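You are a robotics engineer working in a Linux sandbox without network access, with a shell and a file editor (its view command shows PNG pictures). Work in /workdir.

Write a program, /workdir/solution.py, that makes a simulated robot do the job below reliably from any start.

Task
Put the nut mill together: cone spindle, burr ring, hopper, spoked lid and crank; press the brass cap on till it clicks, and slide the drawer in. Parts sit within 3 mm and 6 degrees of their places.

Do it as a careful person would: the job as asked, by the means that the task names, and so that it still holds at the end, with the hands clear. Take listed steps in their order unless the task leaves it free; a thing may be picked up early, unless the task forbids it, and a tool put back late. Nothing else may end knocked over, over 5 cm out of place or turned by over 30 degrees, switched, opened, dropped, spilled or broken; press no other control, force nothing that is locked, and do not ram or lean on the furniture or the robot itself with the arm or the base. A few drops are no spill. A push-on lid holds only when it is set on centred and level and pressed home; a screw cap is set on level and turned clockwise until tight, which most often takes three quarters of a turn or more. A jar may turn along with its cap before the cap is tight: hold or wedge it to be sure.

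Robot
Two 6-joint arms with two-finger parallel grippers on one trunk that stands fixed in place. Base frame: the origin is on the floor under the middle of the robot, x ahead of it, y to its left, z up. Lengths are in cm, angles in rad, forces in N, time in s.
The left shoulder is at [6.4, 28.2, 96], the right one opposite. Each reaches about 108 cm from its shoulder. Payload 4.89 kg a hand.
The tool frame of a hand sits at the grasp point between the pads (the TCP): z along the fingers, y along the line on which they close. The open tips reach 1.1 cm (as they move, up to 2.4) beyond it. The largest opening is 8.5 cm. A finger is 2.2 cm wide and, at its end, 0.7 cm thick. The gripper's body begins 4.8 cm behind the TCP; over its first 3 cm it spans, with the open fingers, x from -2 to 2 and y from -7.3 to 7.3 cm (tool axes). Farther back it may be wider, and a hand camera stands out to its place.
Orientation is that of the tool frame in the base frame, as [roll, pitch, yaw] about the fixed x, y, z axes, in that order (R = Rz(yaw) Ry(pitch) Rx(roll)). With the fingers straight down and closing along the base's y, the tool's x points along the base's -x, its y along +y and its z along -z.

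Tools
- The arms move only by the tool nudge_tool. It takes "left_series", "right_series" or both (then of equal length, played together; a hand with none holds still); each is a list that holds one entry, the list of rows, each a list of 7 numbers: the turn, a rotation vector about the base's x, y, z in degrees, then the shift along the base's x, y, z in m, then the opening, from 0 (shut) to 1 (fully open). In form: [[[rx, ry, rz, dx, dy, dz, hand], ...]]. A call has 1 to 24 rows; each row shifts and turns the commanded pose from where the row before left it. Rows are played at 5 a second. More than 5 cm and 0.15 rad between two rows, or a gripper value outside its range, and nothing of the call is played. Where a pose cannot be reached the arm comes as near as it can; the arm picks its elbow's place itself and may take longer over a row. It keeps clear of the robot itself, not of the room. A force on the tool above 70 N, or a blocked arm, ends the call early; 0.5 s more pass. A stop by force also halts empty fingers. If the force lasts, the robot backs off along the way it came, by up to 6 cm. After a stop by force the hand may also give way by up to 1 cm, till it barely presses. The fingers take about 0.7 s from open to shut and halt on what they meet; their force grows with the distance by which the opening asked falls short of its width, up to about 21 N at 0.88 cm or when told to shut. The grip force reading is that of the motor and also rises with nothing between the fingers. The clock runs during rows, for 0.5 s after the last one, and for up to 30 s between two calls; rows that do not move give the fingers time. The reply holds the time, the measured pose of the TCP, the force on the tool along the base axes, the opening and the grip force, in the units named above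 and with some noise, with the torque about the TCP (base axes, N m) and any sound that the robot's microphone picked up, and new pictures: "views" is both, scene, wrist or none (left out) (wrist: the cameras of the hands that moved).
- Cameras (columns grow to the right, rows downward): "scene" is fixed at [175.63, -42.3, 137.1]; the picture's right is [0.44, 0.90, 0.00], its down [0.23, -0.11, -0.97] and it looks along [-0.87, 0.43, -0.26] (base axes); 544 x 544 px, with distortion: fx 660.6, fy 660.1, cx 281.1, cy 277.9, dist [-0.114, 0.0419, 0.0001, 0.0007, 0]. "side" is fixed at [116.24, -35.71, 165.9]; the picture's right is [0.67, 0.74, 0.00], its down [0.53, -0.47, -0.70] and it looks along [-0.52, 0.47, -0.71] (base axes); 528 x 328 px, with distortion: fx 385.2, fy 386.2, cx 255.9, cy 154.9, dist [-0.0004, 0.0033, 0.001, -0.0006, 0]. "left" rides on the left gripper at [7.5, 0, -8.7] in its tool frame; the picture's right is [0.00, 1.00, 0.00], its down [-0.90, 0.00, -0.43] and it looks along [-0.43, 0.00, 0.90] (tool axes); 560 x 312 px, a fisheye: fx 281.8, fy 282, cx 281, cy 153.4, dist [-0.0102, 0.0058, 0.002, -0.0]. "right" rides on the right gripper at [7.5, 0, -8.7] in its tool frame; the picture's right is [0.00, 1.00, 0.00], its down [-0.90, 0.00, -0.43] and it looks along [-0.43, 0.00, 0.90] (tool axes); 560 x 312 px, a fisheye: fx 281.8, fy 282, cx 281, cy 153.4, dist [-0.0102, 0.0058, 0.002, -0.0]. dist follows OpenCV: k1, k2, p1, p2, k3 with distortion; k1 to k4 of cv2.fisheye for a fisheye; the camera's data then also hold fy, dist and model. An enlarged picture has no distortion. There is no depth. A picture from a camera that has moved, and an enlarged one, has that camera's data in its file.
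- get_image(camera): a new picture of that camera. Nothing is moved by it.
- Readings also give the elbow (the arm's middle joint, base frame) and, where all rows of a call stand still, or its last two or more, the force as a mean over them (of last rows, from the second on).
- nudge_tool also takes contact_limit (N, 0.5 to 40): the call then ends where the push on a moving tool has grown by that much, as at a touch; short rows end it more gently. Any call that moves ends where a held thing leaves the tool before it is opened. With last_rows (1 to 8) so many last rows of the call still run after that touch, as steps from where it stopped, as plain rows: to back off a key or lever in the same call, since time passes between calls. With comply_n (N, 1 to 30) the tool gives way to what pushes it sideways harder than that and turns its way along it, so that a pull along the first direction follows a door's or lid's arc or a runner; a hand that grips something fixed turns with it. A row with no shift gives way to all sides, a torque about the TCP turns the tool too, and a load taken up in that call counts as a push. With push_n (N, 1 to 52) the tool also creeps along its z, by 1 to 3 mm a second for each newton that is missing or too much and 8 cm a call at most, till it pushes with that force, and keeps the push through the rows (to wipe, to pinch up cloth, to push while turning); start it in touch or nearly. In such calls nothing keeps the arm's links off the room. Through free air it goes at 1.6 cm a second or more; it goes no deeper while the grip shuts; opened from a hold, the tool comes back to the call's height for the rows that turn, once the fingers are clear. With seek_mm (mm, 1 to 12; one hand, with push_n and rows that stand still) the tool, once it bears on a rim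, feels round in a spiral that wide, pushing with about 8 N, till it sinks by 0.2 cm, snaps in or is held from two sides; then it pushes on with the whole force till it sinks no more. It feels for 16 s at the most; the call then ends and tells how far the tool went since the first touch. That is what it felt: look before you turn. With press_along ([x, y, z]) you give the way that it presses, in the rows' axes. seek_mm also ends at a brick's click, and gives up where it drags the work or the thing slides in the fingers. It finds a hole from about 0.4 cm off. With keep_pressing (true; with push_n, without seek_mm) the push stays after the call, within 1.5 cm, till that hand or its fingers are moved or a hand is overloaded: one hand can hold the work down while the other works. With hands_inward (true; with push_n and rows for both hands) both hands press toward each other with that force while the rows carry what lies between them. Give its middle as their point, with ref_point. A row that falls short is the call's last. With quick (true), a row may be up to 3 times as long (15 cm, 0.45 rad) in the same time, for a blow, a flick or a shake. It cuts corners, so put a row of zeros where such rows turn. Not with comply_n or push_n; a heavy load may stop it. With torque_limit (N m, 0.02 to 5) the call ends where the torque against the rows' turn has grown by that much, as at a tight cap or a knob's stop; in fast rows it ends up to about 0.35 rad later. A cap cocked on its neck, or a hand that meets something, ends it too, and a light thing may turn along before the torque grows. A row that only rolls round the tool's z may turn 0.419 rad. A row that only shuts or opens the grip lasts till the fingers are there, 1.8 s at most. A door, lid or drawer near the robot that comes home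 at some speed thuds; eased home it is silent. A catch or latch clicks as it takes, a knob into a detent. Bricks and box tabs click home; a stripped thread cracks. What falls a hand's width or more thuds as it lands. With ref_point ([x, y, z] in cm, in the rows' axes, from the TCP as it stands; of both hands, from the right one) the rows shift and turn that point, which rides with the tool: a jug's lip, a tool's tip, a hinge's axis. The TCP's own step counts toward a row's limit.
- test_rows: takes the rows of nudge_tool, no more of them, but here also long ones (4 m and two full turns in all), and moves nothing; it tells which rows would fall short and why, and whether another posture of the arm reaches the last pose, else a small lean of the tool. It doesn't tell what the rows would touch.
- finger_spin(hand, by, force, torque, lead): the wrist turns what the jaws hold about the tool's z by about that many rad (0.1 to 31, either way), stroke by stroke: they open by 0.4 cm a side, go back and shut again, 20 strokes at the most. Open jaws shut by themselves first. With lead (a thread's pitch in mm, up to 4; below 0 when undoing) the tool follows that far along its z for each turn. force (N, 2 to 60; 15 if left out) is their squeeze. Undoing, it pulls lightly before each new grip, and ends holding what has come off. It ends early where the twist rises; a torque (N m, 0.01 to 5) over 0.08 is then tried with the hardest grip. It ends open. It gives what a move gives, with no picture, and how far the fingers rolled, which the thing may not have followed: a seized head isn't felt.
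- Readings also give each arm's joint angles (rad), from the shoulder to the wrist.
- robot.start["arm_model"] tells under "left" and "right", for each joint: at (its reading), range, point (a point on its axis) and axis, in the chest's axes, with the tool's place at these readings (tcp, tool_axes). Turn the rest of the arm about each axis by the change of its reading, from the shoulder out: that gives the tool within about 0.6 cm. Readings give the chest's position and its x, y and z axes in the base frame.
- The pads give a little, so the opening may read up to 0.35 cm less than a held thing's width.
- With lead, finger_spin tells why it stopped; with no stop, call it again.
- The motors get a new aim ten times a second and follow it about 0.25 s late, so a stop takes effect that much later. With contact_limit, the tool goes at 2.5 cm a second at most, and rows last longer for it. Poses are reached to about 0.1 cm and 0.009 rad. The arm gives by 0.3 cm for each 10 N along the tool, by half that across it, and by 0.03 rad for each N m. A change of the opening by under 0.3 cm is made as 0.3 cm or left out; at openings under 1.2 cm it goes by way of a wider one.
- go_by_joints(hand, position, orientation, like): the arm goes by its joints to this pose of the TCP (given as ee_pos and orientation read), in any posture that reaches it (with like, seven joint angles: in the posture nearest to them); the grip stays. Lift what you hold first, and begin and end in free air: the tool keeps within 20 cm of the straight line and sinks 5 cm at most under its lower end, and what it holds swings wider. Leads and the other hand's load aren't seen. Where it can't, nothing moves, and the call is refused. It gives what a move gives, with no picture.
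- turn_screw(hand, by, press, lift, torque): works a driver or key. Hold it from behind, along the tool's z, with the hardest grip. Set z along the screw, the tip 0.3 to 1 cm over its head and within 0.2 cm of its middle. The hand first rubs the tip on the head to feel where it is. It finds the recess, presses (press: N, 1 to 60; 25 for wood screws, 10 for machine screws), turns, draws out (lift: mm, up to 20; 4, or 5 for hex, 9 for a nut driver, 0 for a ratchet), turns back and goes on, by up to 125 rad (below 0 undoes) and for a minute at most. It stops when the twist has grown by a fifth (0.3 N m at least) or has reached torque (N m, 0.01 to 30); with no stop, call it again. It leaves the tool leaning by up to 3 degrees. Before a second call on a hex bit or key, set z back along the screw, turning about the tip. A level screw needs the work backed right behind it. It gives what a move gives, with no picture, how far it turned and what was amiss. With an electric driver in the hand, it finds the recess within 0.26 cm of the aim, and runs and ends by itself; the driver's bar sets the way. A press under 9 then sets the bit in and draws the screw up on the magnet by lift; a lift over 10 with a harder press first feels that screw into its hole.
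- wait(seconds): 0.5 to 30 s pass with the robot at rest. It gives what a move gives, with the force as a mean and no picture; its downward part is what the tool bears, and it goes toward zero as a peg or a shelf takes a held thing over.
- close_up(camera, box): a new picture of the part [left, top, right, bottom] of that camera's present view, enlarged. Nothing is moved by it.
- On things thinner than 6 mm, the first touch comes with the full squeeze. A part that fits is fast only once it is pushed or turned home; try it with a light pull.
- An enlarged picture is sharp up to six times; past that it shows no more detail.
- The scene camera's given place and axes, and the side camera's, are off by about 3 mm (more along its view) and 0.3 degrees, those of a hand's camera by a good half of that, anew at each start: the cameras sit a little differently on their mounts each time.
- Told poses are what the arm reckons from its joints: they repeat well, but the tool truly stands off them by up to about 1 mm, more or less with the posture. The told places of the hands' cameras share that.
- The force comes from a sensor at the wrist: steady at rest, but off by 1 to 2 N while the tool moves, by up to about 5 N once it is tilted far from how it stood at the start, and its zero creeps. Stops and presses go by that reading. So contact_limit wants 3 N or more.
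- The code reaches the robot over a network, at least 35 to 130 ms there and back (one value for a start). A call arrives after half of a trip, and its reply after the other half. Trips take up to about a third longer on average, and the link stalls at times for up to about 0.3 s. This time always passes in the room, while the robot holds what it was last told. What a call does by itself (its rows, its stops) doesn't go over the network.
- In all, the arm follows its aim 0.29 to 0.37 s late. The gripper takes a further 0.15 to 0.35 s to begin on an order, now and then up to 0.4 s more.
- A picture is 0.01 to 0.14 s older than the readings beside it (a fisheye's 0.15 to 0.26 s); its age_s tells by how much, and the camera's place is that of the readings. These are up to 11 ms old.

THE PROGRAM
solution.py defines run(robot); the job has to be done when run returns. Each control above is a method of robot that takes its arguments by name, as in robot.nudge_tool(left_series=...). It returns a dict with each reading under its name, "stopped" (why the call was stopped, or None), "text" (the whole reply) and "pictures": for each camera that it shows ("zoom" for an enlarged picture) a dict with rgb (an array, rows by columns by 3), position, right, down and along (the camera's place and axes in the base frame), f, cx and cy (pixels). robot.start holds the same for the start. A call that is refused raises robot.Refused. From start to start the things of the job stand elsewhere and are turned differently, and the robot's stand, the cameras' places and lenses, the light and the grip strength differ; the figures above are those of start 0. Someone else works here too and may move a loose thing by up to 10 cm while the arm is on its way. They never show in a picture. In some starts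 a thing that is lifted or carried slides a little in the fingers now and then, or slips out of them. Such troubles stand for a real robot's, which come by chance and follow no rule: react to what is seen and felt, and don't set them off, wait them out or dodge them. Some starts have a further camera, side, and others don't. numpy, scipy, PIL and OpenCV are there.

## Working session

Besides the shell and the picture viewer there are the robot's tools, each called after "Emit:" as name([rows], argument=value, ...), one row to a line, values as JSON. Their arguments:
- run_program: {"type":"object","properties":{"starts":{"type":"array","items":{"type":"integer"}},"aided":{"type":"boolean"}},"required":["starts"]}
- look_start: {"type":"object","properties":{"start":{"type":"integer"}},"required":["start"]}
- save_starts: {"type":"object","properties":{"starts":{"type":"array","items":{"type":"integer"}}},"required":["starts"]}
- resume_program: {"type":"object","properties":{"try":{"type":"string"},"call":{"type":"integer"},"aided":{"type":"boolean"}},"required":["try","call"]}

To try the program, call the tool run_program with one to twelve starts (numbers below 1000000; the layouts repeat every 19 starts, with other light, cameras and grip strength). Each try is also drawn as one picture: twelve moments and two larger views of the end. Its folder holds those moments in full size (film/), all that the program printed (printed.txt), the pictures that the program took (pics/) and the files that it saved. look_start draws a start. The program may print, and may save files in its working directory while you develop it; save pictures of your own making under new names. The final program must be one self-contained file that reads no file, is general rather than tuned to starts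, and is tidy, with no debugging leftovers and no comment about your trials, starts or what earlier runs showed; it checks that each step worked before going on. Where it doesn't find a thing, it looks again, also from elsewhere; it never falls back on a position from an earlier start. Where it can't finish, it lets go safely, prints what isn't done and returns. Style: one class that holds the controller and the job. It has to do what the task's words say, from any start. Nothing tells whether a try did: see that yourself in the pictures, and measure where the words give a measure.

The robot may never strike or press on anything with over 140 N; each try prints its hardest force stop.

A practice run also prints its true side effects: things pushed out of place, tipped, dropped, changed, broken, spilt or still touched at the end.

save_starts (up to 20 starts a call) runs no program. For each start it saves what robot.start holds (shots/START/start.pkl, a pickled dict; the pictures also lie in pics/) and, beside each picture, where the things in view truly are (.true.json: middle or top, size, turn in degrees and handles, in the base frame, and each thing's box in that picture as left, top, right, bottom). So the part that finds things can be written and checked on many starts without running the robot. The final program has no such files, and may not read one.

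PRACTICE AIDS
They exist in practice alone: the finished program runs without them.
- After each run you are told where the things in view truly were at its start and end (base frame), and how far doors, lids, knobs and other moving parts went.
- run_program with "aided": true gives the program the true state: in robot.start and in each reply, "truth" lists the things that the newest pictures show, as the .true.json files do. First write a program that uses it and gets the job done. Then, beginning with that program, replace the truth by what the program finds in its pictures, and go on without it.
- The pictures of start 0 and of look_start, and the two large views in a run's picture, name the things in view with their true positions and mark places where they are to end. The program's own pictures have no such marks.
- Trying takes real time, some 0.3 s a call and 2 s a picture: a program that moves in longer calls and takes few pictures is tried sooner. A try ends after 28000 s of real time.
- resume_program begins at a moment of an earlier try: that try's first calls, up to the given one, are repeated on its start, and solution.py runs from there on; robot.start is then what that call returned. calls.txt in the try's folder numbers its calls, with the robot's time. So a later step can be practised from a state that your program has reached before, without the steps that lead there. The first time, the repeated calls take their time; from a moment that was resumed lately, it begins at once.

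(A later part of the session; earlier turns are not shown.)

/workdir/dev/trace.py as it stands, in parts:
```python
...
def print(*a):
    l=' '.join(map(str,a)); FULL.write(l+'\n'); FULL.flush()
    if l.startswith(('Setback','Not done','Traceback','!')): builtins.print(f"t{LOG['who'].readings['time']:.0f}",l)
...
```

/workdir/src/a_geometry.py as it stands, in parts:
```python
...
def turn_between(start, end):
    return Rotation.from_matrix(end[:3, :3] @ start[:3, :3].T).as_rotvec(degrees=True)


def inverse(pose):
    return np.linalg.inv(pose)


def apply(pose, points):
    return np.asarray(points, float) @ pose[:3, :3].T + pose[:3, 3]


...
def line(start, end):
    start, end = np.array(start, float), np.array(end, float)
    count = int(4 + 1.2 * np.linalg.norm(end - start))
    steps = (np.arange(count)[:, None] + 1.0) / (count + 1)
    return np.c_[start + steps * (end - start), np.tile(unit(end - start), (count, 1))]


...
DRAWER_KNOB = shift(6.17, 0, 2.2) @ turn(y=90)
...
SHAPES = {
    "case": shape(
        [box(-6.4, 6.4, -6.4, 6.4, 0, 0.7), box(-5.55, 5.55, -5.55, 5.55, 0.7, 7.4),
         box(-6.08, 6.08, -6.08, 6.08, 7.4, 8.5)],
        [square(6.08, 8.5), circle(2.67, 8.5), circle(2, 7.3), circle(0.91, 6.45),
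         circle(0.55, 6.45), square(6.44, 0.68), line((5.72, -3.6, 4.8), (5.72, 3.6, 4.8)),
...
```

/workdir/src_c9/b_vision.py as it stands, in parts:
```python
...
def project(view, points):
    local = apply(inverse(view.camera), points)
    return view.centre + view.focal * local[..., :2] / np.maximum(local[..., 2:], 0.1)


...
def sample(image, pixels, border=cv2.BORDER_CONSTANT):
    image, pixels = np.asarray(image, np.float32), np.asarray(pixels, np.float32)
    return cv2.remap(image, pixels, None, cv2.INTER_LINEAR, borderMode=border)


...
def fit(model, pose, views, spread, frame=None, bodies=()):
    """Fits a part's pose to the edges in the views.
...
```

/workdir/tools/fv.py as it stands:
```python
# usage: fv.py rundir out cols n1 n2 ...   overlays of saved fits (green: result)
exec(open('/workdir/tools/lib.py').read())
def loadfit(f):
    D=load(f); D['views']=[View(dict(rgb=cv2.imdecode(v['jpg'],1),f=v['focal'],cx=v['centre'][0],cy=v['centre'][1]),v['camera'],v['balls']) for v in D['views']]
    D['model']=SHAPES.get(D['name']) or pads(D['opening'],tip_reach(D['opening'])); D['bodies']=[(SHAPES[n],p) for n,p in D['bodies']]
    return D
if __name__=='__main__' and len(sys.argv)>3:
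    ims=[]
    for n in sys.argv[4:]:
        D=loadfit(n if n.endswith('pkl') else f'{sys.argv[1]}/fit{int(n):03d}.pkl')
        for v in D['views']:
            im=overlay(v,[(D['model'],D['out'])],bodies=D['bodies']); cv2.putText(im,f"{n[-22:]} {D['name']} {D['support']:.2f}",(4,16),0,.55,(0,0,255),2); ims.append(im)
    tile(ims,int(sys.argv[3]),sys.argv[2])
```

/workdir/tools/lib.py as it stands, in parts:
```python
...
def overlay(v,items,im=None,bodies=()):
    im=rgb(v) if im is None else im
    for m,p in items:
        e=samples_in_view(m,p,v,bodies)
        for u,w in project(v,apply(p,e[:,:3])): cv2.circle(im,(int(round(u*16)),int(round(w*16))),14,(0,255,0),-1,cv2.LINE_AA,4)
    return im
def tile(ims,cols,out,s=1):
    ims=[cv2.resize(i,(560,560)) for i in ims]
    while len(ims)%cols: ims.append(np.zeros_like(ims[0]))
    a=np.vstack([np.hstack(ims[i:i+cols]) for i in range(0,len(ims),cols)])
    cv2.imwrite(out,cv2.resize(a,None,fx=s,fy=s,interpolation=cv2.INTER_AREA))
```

```bash
cd /workdir; timeout 300 python3 tools/fv.py runs/033_start125 /tmp/a.png 3 128 130 132 runs/033_start126/fit079.pkl runs/033_start126/fit080.pkl runs/033_start126/fit082.pkl; for f in runs/03[03]_*/log.txt runs/02[89]*/log.txt; do echo $f $(awk '/^PLAN drawer.*tilt (35|45|25|12|60)->/{p=$8" "$10; n=0} /^PLAN drawer/{k++} k>1 && /fit[0-9]* drawer/{printf "%s(%s,%s) ",$4,$(NF-6),$(NF-5)} /touch/ && k>0 {printf "T[%s %s %s %s] ",$14,$15,$16,$17}' $f); done | cut -c1-200
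```

```text
runs/030_start101/log.txt 0.61([-0.23,0.09) 0.78(-0.07,-0.16]) T[[-1.02 -0.14 0.02] F] 0.60(-0.06,-0.02])
runs/030_start105/log.txt
runs/030_start118/log.txt 0.70([-0.24,0.03) 0.78(-0.02,-0.11]) T[[-1.27 -0.3 0.02] F] 0.80(0.07,0.02)
runs/030_start119/log.txt 0.76(0.12,-0.1) 0.79([-0.03,0.01) T[[-1. 0.06 0.01] F] 0.60(0.08,-0.)
runs/030_start120/log.txt 0.74([-0.27,0.05) 0.81(-0.01,-0.09]) T[[-1.05 -0.08 0.08] F] 0.58(-0.03,-0.01])
runs/030_start121/log.txt T[off [-5.51 0.23 -0.07]] T[[-5.51 0.35 -0.02] F] T[[-5.51 0.29 -0.01] F] T[off [-5.55 0.28 -0.03]] T[[-5.52 0.33 0.01] F] T[[-5.51 0.29 -0.03] F] T[[-5.52 0.29 -0.04] F] T[[
runs/030_start122/log.txt T[off [0. 0.01 1.99]] 0.96(0.07,-0.) 0.98([-0.03,-0.) 0.98([-0.01,0.04) 0.94(-0.,0.) 0.94(-0.01,0.7) 0.70(-0.38,0.46]) 0.93(-0.2,]) 0.92(-0.5,0.72]) 0.92([-0.33,0.74) 0.54(0.
runs/030_start123/log.txt 0.64(-0.06,-0.03]) 0.69([-0.03,-0.01) T[[-1.22 -0.04 0.08] F] 0.80(-0.,])
runs/030_start124/log.txt T[[-1.38 0.54 -0.01] F] 0.71([-0.36,0.14) 0.70([-0.05,0.01) T[[-1.15 0.42 0.03] F] 0.81(0.,0.02)
runs/033_start105/log.txt 0.75([-0.23,0.06) 0.77(0.03,-0.1) T[[-1.16 0.41 0.04] F] 0.73(0.05,-0.02)
runs/033_start125/log.txt T[[ 0.36 1.99 -0.05]] 0.53(0.02,0.49) 0.55([-0.12,0.39) 0.53(0.01,0.08) 0.64(0.03,0.04) 0.63(0.01,0.03) T[[0.04 1.25 0.01] F] 0.73([-0.,-0.01)
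runs/033_start126/log.txt 0.70(-0.16,-0.11]) 0.75(0.03,-0.09]) T[[-0.93 -0.83 0.03] F] 0.99(0.05,0.07)
runs/033_start127/log.txt 0.62([-0.25,-0.) 0.76([-0.,-0.02) T[[-1.34 -0.01 -0.06] F] 0.76(-0.,])
runs/033_start128/log.txt 0.74([-0.25,0.12) 0.82([-0.02,0.07) T[[-1.22 0.44 0.05] F] 0.68(-0.1,-0.01])
runs/033_start129/log.txt T[[-0.03 2.29 -0.07] F] 0.76([-0.03,0.31) 0.82(0.02,-0.07) T[[0.07 1.17 0.03] F] 0.80(0.01,0.01)
runs/033_start130/log.txt 0.76(0.11,-0.1) 0.78(-0.05,-0.11]) T[[-1.27 -0.02 0.02] F] 0.84(0.07,0.)
runs/033_start131/log.txt 0.73([-0.09,0.3) 0.80(0.01,-0.05) T[[-0.16 1.2 -0.02] F] 0.87(0.05,-0.)
runs/033_start132/log.txt 0.68(-0.1,]) 0.74(0.,-0.06]) T[off [-1.13 -0.59 0.06]] 0.79(0.05,0.01)
runs/028_start100/log.txt 0.74([-0.23,0.11) 0.77(0.05,-0.1) T[[-1.12 0.08 0.02] F] 0.86(0.09,-0.)
runs/028_start103/log.txt T[[-0.16 0.43 -0.06] F] 0.76([-0.12,0.32) 0.74(0.,0.06) T[[-0.18 1.12 0.03] F] 0.90([-0.07,0.)
runs/028_start110/log.txt 0.76(0.21,-0.1) 0.74([-0.01,0.03) T[[0.05 1.02 0.05] F] 0.77(0.06,0.17)
runs/028_start111/log.txt 0.65([-0.35,0.05) 0.78(0.03,0.) T[[-1.08 -0.03 -0.04] F] 0.81(0.04,-0.)
runs/028_start112/log.txt 0.96(0.07,0.07]) 0.94(0.01,-0.02]) 0.93(-0.01],r) 0.94(-0.01,-0.01]) 0.67([-0.08,0.26) 0.71(0.01,0.08) T[[-0.15 1.05 0.04] F] 0.76([-0.1,0.11)
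runs/028_start113/log.txt 0.68(-0.1,]) 0.73(0.02,-0.09]) T[[-0.94 -0.5 -0.02] F] 0.81([-0.03,0.06)
runs/029_start101/log.txt T[[-0.04 0.04 1.86] F] 0.22([0.51,0.41) 0.28(-1.2,-0.03]) 1.00(-0.1,]) 0.90(0.06,0.04]) 0.93(-0.03,0.01]) 0.92(0.,]) T[[0.04 0.04 1.85] F] 0.90(-0.02,-0.) 0.88(0.03,-0.05]) 0
runs/029_start102/log.txt T[[-1.99 0.02 -0.1 ]] 0.65(-0.07,-0.08]) 0.67([-0.07,0.06) T[[-1.1 -0.02 0.06] F] 0.61([-0.06,-0.06)
runs/029_start105/log.txt
runs/029_start107/log.txt 0.73(-0.15,-0.11]) 0.77(-0.03,-0.07]) T[[-0.78 -0.71 0.01] F] 0.94(-0.1,-0.01])
runs/029_start109/log.txt 0.77([-0.17,0.07) 0.85(0.03,0.03) T[[-1.03 0.31 -0.05] F] 0.61(-0.01,-0.01])
runs/029_start114/log.txt T[[-3.27 4.81 -0.04] F] T[[ 0.09 0.06 -0.05]] 0.69([-0.17,0.24) 0.77(0.02,-0.02) T[[-0.53 0.84 -0.01] F] 0.86(0.01,0.09)
runs/029_start115/log.txt 0.63(0.06,-0.02]) 0.60(0.02,-0.14]) T[[-1.1 -0.17 0.05] F] 0.89([-0.13,-0.01)
runs/029_start116/log.txt 0.99(-0.01,0.11]) 0.97(-0.02,-0.01]) 0.97(0.08,0.04]) 0.82([-0.1,-0.03) 0.96(-0.01,0.42]) 0.69(-0.26,-0.08]) 0.75(-0.06,-0.05]) T[[-1.11 -0.38 -0.03] F] 0.82(-0.04,-0.01])
runs/029_start117/log.txt 0.74([-0.14,0.16) 0.75(0.02,-0.1) T[[-0.99 0.97 0.04] F] 0.83(-0.07,-0.)
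```

View /tmp/a.png

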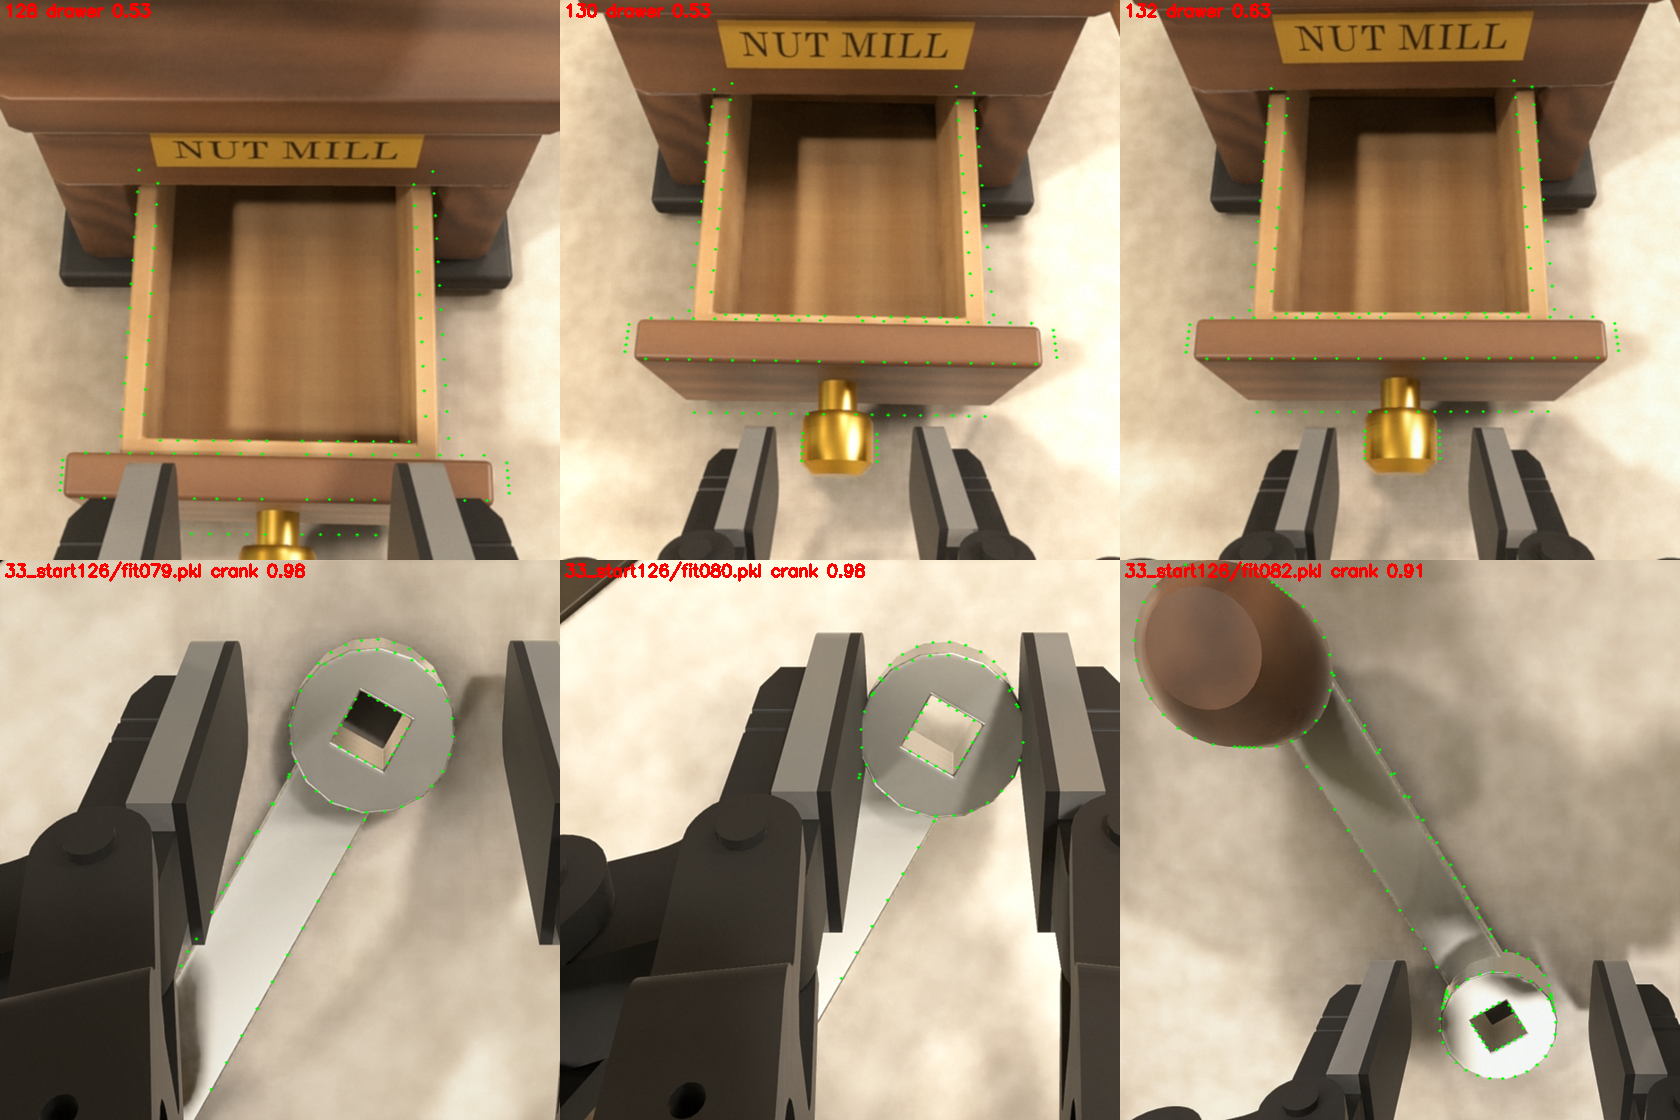

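```bash
cd /workdir; cat > /tmp/t.py <<'E'
exec(open('/workdir/tools/fv.py').read().split("if __name__")[0])
import re
ims=[]
for run in ['030_start120','030_start119','030_start101','029_start102','033_start128','033_start126']:
    L=open(f'runs/{run}/log.txt').read(); n=re.findall(r'fit(\d+) drawer',L)[-1]
    D=loadfit(f'runs/{run}/fit{n}.pkl'); v=D['views'][0]
    im=overlay(v,[(D['model'],D['out'])],bodies=D['bodies']); cv2.putText(im,f"{run} {D['support']:.2f}",(4,16),0,.55,(0,0,255),2); ims.append(im)
tile(ims,3,'/tmp/a.png')
import glob
for run in sorted(glob.glob('runs/033_*')):
    L=open(f'{run}/log.txt').read(); ns=re.findall(r'fit(\d+) drawer',L)
    for n in ns[-3:-1]:
        D=loadfit(f'{run}/fit{n}.pkl'); case=[p for m,p in D['bodies'] if m is SHAPES['case']][0]
        f=fit(D['model'],D['pose'],D['views'],(0.3,0.3,0.15,2,2,2),D['frame'],D['bodies']); o=inverse(case)@f.pose
        print(run,n,'%.2f -> %.2f'%(D['support'],f.support),o[:3,3],turn_between(np.eye(4),o))
E
timeout 500 python3 /tmp/t.py
```

```text
runs/033_start105 117 0.75 -> 0.94 [5.1  0.01 0.95] [ 0.03  3.   -0.05]
runs/033_start105 118 0.77 -> 0.93 [5.17 0.04 0.92] [ 0.57  2.81 -0.32]
runs/033_start125 131 0.64 -> 0.90 [7.01 0.04 0.88] [-0.43  3.96 -0.69]
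runs/033_start125 132 0.63 -> 0.74 [7.2  0.01 0.84] [-0.79  1.8  -0.22]
runs/033_start126 130 0.70 -> 0.90 [ 4.95 -0.05  0.99] [-0.37  3.36 -0.17]
runs/033_start126 131 0.75 -> 0.95 [ 4.96 -0.06  0.92] [ 0.46  2.59 -0.26]
runs/033_start127 133 0.62 -> 0.94 [4.88 0.1  0.93] [-0.34  3.61  1.55]
runs/033_start127 134 0.76 -> 0.97 [4.88 0.15 0.87] [0.59 2.76 1.24]
runs/033_start128 125 0.74 -> 0.95 [4.8  0.06 0.93] [0.38 2.65 0.77]
runs/033_start128 126 0.82 -> 0.98 [4.8  0.03 0.95] [0.74 2.84 0.6 ]
runs/033_start129 158 0.76 -> 0.88 [5.15 0.04 0.88] [0.11 1.02 0.18]
runs/033_start129 159 0.82 -> 0.92 [5.06 0.05 0.82] [0.51 0.89 0.06]
runs/033_start130 117 0.76 -> 0.94 [ 4.97 -0.2   1.07] [ 1.29  2.95 -0.41]
runs/033_start130 118 0.78 -> 0.99 [ 4.92 -0.18  0.97] [ 0.27  2.58 -0.78]
runs/033_start131 139 0.73 -> 0.89 [ 4.89 -0.04  0.98] [0.31 2.73 0.29]
runs/033_start131 140 0.80 -> 0.97 [ 4.97 -0.04  0.85] [0.39 0.88 0.2 ]
runs/033_start132 134 0.68 -> 0.90 [ 5.01 -0.08  1.  ] [-0.06  2.95 -0.09]
runs/033_start132 135 0.74 -> 0.93 [ 4.99 -0.09  0.96] [-0.2   2.6  -0.01]
```

View /tmp/a.png

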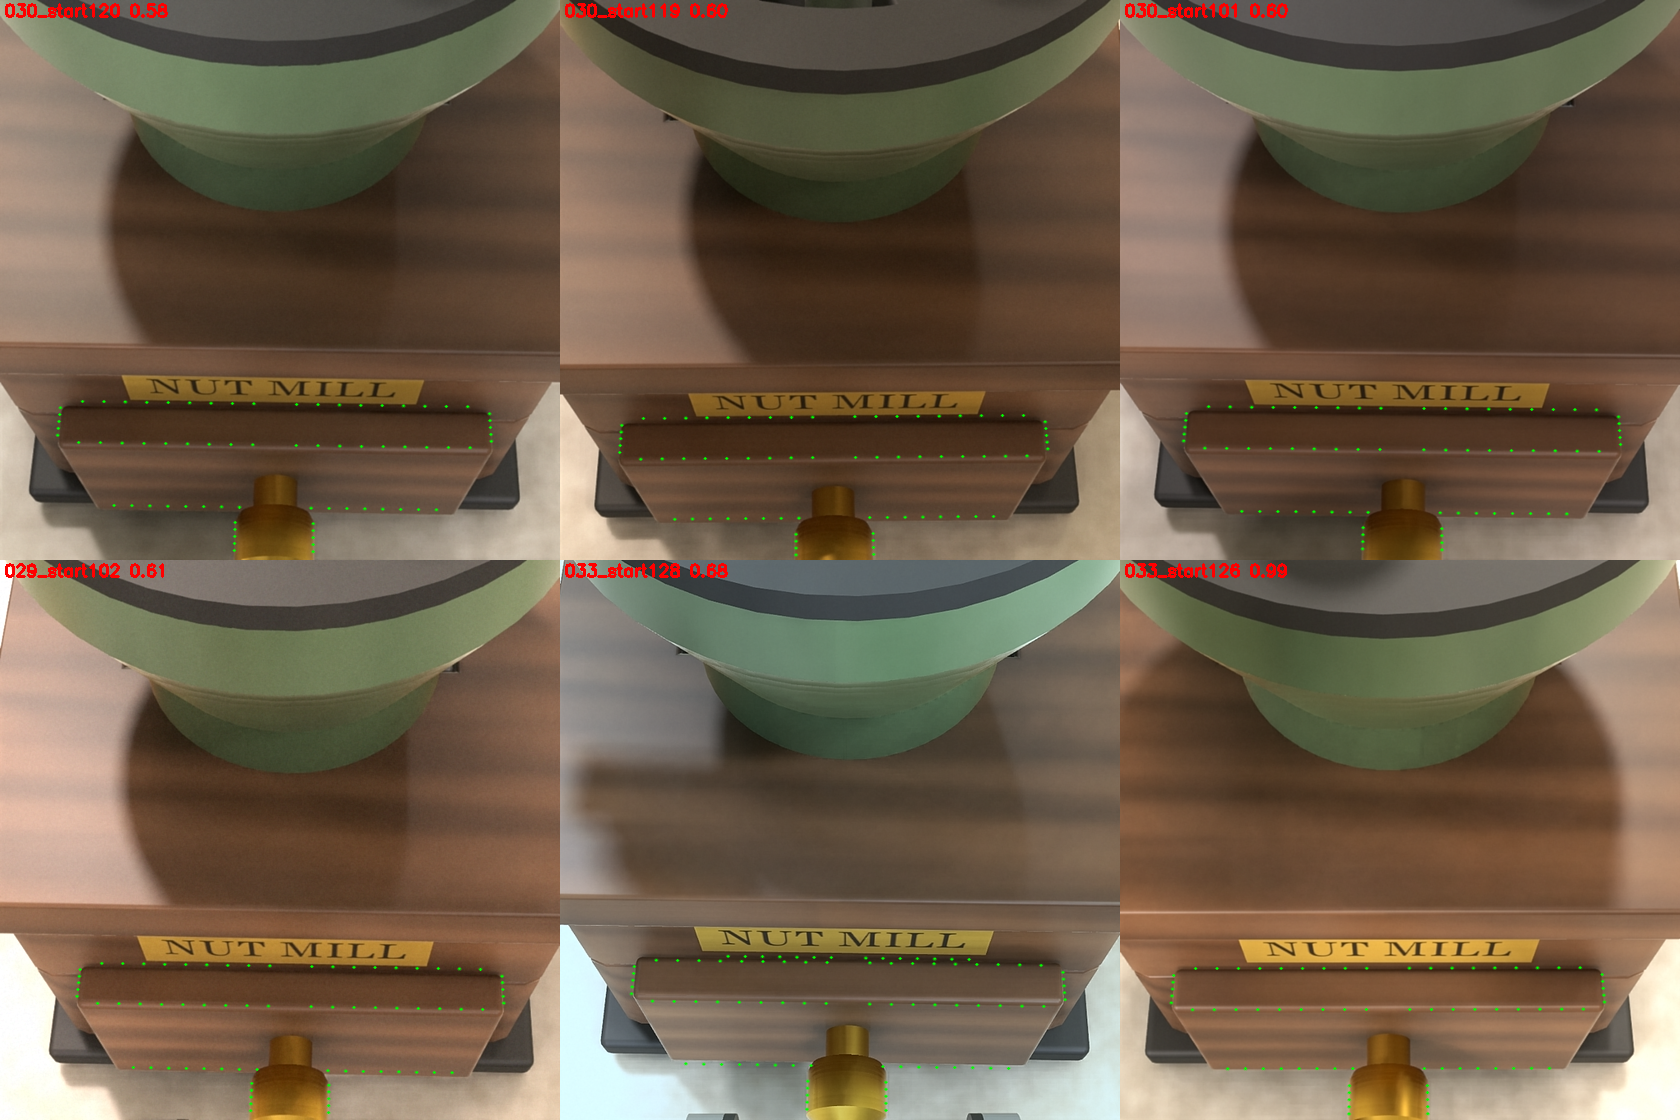

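```bash
cd /workdir; grep -v "MEM\|far " runs/030_start121/log.txt | cut -c1-170 | awk '/PLAN drawer/{f=1} f{print}' | grep -v "sup 0.[3-7]" | head -50; cat > /tmp/t.py <<'E'
exec(open('/workdir/tools/fv.py').read().split("if __name__")[0])
import re,glob
ims=[]
for run in ['033_start128','033_start126','033_start130']:
    L=open(f'runs/{run}/log.txt').read(); n=re.findall(r'fit(\d+) drawer',L)[-2]
    D=loadfit(f'runs/{run}/fit{n}.pkl'); v=D['views'][0]
    P=fit(D['model'],D['pose'],D['views'],(0.3,0.3,0.15,2,2,2),D['frame'],D['bodies']).pose
    ys=np.arange(-1.5,1.5,0.006); xs=np.arange(-0.2,2.8,0.006); Y,X=np.meshgrid(ys,xs)
    im=sample(v.rgb,project(v,apply(P@DRAWER_KNOB,np.stack([0*Y,Y,X],-1)))).astype(np.uint8)[...,::-1].copy()
    for k in np.arange(0,2.8,0.5): cv2.line(im,(0,int((k+0.2)/0.006)),(40,int((k+0.2)/0.006)),(0,0,255))
    for k in (-1,-.5,0,.5,1): cv2.line(im,(int((k+1.5)/0.006),470),(int((k+1.5)/0.006),499),(0,0,255))
    ims.append(im); print(apply(inverse(P@DRAWER_KNOB),v.camera[:3,3]))
cv2.imwrite('/tmp/a.png',np.hstack(ims))
E
timeout 500 python3 /tmp/t.py
```

```text
PLAN drawer t472 right head 81->-3 tilt 30->30 cost 1.2 goal [73.72 14.71 90.97] yaw 176.9 lean 0.0
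   fit121 drawer sup 0.97 [64.91 21.26 89.96] yaw -98.6 lean 0.0 d [ 0.2   0.12 -0.04] r [ 0.  -0.   0.3]
   fit122 drawer sup 0.94 [64.89 21.27 89.9 ] yaw -98.6 lean 0.0 d [-0.02  0.01 -0.06] r [ 0.   -0.   -0.01]
   fit123 drawer sup 0.89 [64.96 21.28 92.85] yaw -98.6 lean 0.3 d [0.05 0.   0.04] r [ 0.32 -0.1  -0.04]
   fit124 drawer sup 0.89 [64.96 21.29 92.85] yaw -98.7 lean 0.7 d [0.05 0.01 0.73] r [ 0.63 -0.2  -0.05]
   fit126 drawer sup 0.88 [64.96 21.3  92.85] yaw -98.7 lean 0.9 d [-0.02 -0.45 -0.17] r [-9.02  1.27 -0.03]
   fit128 drawer sup 0.87 [64.97 21.32 92.85] yaw -98.7 lean 1.8 d [-0.07 -0.81 -0.75] r [-18.     2.51  -0.09]
   fit132 drawer sup 0.96 [65.3  15.26 93.93] yaw 177.0 lean 0.4 d [-0.02 -0.01 -0.01] r [-0.02  0.16  0.05]
   t528 [4.0] stop=in row 14 (right hand): touch p [65.07 15.08 94.3 ] off [-5.51  0.23 -0.07] F [-1.1, 0.8, -0.3] T [-0.05, -0.04, -0.01] op 7.21
   fit135 drawer sup 0.96 [67.68 14.87 90.75] yaw 177.0 lean 0.7 d [ 0.   -0.02 -0.01] r [-0.33 -0.19 -0.01]
   t533 [4.0] stop=in row 8 (right hand): touch p [65.08 15.2  94.37] off [-5.51  0.35 -0.02] F [-2.8, 0.4, -0.4] T [-0.01, -0.06, 0.0] op 7.21
   fit136 drawer sup 0.96 [67.66 15.   90.78] yaw 177.0 lean 0.2 d [-0.01 -0.   -0.  ] r [0.   0.04 0.01]
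   t538 [4.0] stop=in row 7 (right hand): touch p [65.09 15.14 94.28] off [-5.51  0.29 -0.01] F [-1.9, 0.2, -0.2] T [0.01, -0.04, 0.02] op 7.21
   fit137 drawer sup 0.95 [67.7  14.93 90.7 ] yaw 177.0 lean 0.1 d [ 0.01  0.   -0.  ] r [ 0.03 -0.08  0.  ]
   fit138 drawer sup 0.95 [67.71 14.93 90.7 ] yaw 177.0 lean 0.3 d [0.01 0.   0.7 ] r [ 0.   -0.28  0.  ]
   fit140 drawer sup 0.95 [67.71 14.93 90.7 ] yaw 177.0 lean 0.4 d [-0.46  0.03 -0.2 ] r [0.55 9.52 0.07]
   fit141 drawer sup 0.95 [67.7  14.93 90.7 ] yaw 177.0 lean 0.2 d [ 0.56 -0.03  0.71] r [-0.51 -9.88 -0.07]
   fit142 drawer sup 0.94 [67.73 14.93 90.7 ] yaw 177.0 lean 0.8 d [-0.83  0.06 -0.78] r [ 1.11 19.09  0.14]
   t548 [4.0] stop=in row 7 (right hand): touch p [65.04 15.05 94.4 ] off [-5.55  0.28 -0.03] F [-1.4, 0.4, -0.1] T [-0.03, -0.04, -0.01] op 7.21
   fit146 drawer sup 0.97 [67.67 14.88 90.79] yaw 177.0 lean 0.4 d [-0.01 -0.01 -0.  ] r [-0.04  0.06 -0.07]
   t553 [4.0] stop=in row 7 (right hand): touch p [65.09 15.26 94.44] off [-5.52  0.33  0.01] F [-1.7, 0.1, 0.3] T [0.01, -0.05, 0.02] op 7.21
   fit147 drawer sup 0.96 [67.66 15.06 90.85] yaw 177.0 lean 0.2 d [0.02 0.   0.  ] r [ 0.02 -0.05  0.08]
   t559 [4.0] stop=in row 7 (right hand): touch p [65.08 15.07 94.31] off [-5.51  0.29 -0.03] F [-1.6, 0.6, -0.2] T [-0.04, -0.08, -0.01] op 7.21
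   fit148 drawer sup 0.95 [67.7  14.84 90.75] yaw 177.0 lean 0.3 d [-0.  0. -0.] r [ 0.   -0.   -0.04]
   fit149 drawer sup 0.95 [67.71 14.84 90.75] yaw 177.0 lean 0.4 d [0.  0.  0.7] r [-0.01 -0.21 -0.04]
   fit151 drawer sup 0.94 [67.71 14.84 90.75] yaw 177.0 lean 0.6 d [-0.47  0.03 -0.21] r [0.54 9.59 0.  ]
   fit152 drawer sup 0.95 [67.7  14.84 90.75] yaw 177.0 lean 0.3 d [ 0.55 -0.03  0.71] r [-0.55 -9.79 -0.09]
   fit153 drawer sup 0.94 [67.72 14.84 90.75] yaw 177.0 lean 1.0 d [-0.84  0.05 -0.79] r [ 1.07 19.16  0.03]
   t569 [4.0] stop=in row 8 (right hand): touch p [65.08 15.14 94.44] off [-5.52  0.29 -0.04] F [-1.8, 0.3, -0.7] T [-0.03, -0.05, -0.03] op 7.21
   fit157 drawer sup 0.96 [67.67 14.96 90.78] yaw 177.0 lean 0.3 d [-0. -0. -0.] r [-0.    0.02  0.  ]
   t574 [4.0] stop=in row 7 (right hand): touch p [65.11 15.23 94.35] off [-5.49  0.3   0.01] F [-1.2, 0.7, -0.8] T [-0.03, -0.04, -0.01] op 7.21
   fit158 drawer sup 0.95 [67.71 15.06 90.71] yaw 177.0 lean 0.3 d [ 0. -0. -0.] r [ 0.01 -0.   -0.01]
   t579 [4.0] stop=in row 6 (right hand): touch p [65.07 15.12 94.27] off [-5.53  0.27  0.06] F [-1.7, 0.2, 0.0] T [-0.02, -0.06, -0.01] op 7.21
   fit159 drawer sup 0.95 [67.68 14.92 90.6 ] yaw 177.0 lean 0.5 d [ 0.  0. -0.] r [-0.05 -0.08  0.03]
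   t585 [4.0] stop=in row 8 (right hand): touch p [65.07 14.97 94.48] off [-5.52  0.28 -0.  ] F [-1.6, 0.4, 0.1] T [-0.04, -0.03, 0.0] op 7.21
   fit160 drawer sup 0.95 [67.67 14.79 90.9 ] yaw 176.9 lean 0.1 d [-0.   -0.01  0.  ] r [-0.   -0.01 -0.05]
   fit161 drawer sup 0.95 [67.67 14.79 90.89] yaw 176.9 lean 0.2 d [ 0.   -0.01  0.7 ] r [-0.02 -0.2  -0.05]
   fit163 drawer sup 0.95 [67.68 14.79 90.9 ] yaw 176.9 lean 0.4 d [-0.47  0.02 -0.2 ] r [0.54 9.58 0.08]
   fit164 drawer sup 0.95 [67.66 14.79 90.9 ] yaw 176.9 lean 0.3 d [ 0.55 -0.05  0.71] r [-0.56 -9.78 -0.17]
   fit165 drawer sup 0.95 [67.69 14.79 90.9 ] yaw 176.9 lean 0.7 d [-0.84  0.05 -0.78] r [ 1.1  19.22  0.2 ]
   t596 [4.0] stop=in row 8 (right hand): touch p [65.09 15.33 94.46] off [-5.52  0.32 -0.02] F [-1.3, 0.6, -0.3] T [0.0, -0.01, 0.04] op 7.21
   fit169 drawer sup 0.95 [67.71 15.13 90.87] yaw 176.9 lean 0.2 d [0. 0. 0.] r [0.04 0.07 0.02]
   t601 [4.0] stop=in row 7 (right hand): touch p [65.08 15.01 94.26] off [-5.51  0.31 -0.04] F [-1.7, 0.2, -0.2] T [0.03, 0.03, 0.07] op 7.21
   fit170 drawer sup 0.96 [67.66 14.77 90.68] yaw 176.9 lean 0.2 d [-0.  0. -0.] r [ 0.   -0.   -0.01]
PLAN drawer t625 right head -3->-3 tilt 45->45 cost 0.7 goal [79.22 14.34 90.6 ] yaw 177.0 lean 0.0
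   t649 [6] stop=in row 6 (right hand): touch p [69.77 14.89 94.43] off [-0.77 -0.08 -0.04] F [-2.4, 0.4, 1.1] T [0.02, -0.03, -0.04] op 3.2
   fit174 drawer sup 0.92 [78.47 14.49 90.97] yaw 177.0 lean 0.0 d [ 0.16  0.02 -0.01] r [-0.   -0.    0.05]
SEAT drawer [-0.54 -0.03 -0.01] 0.0
[-13.45   0.22   3.89]
[-13.5    0.25   3.66]
[-13.42  -0.06   3.81]
```

View /tmp/a.png

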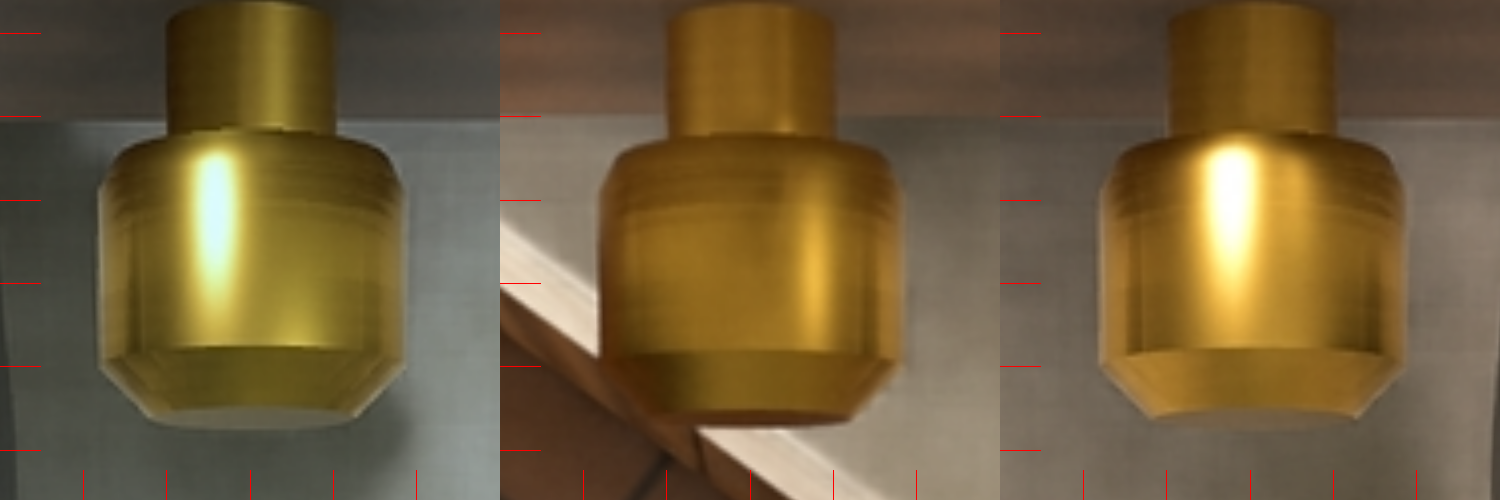

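```bash
cd /workdir; wc -l src/*.py
```

```text
  337 src/a_geometry.py
  311 src/b_vision.py
  126 src/c_arm.py
 1068 src/d_job.py
 1842 total
```

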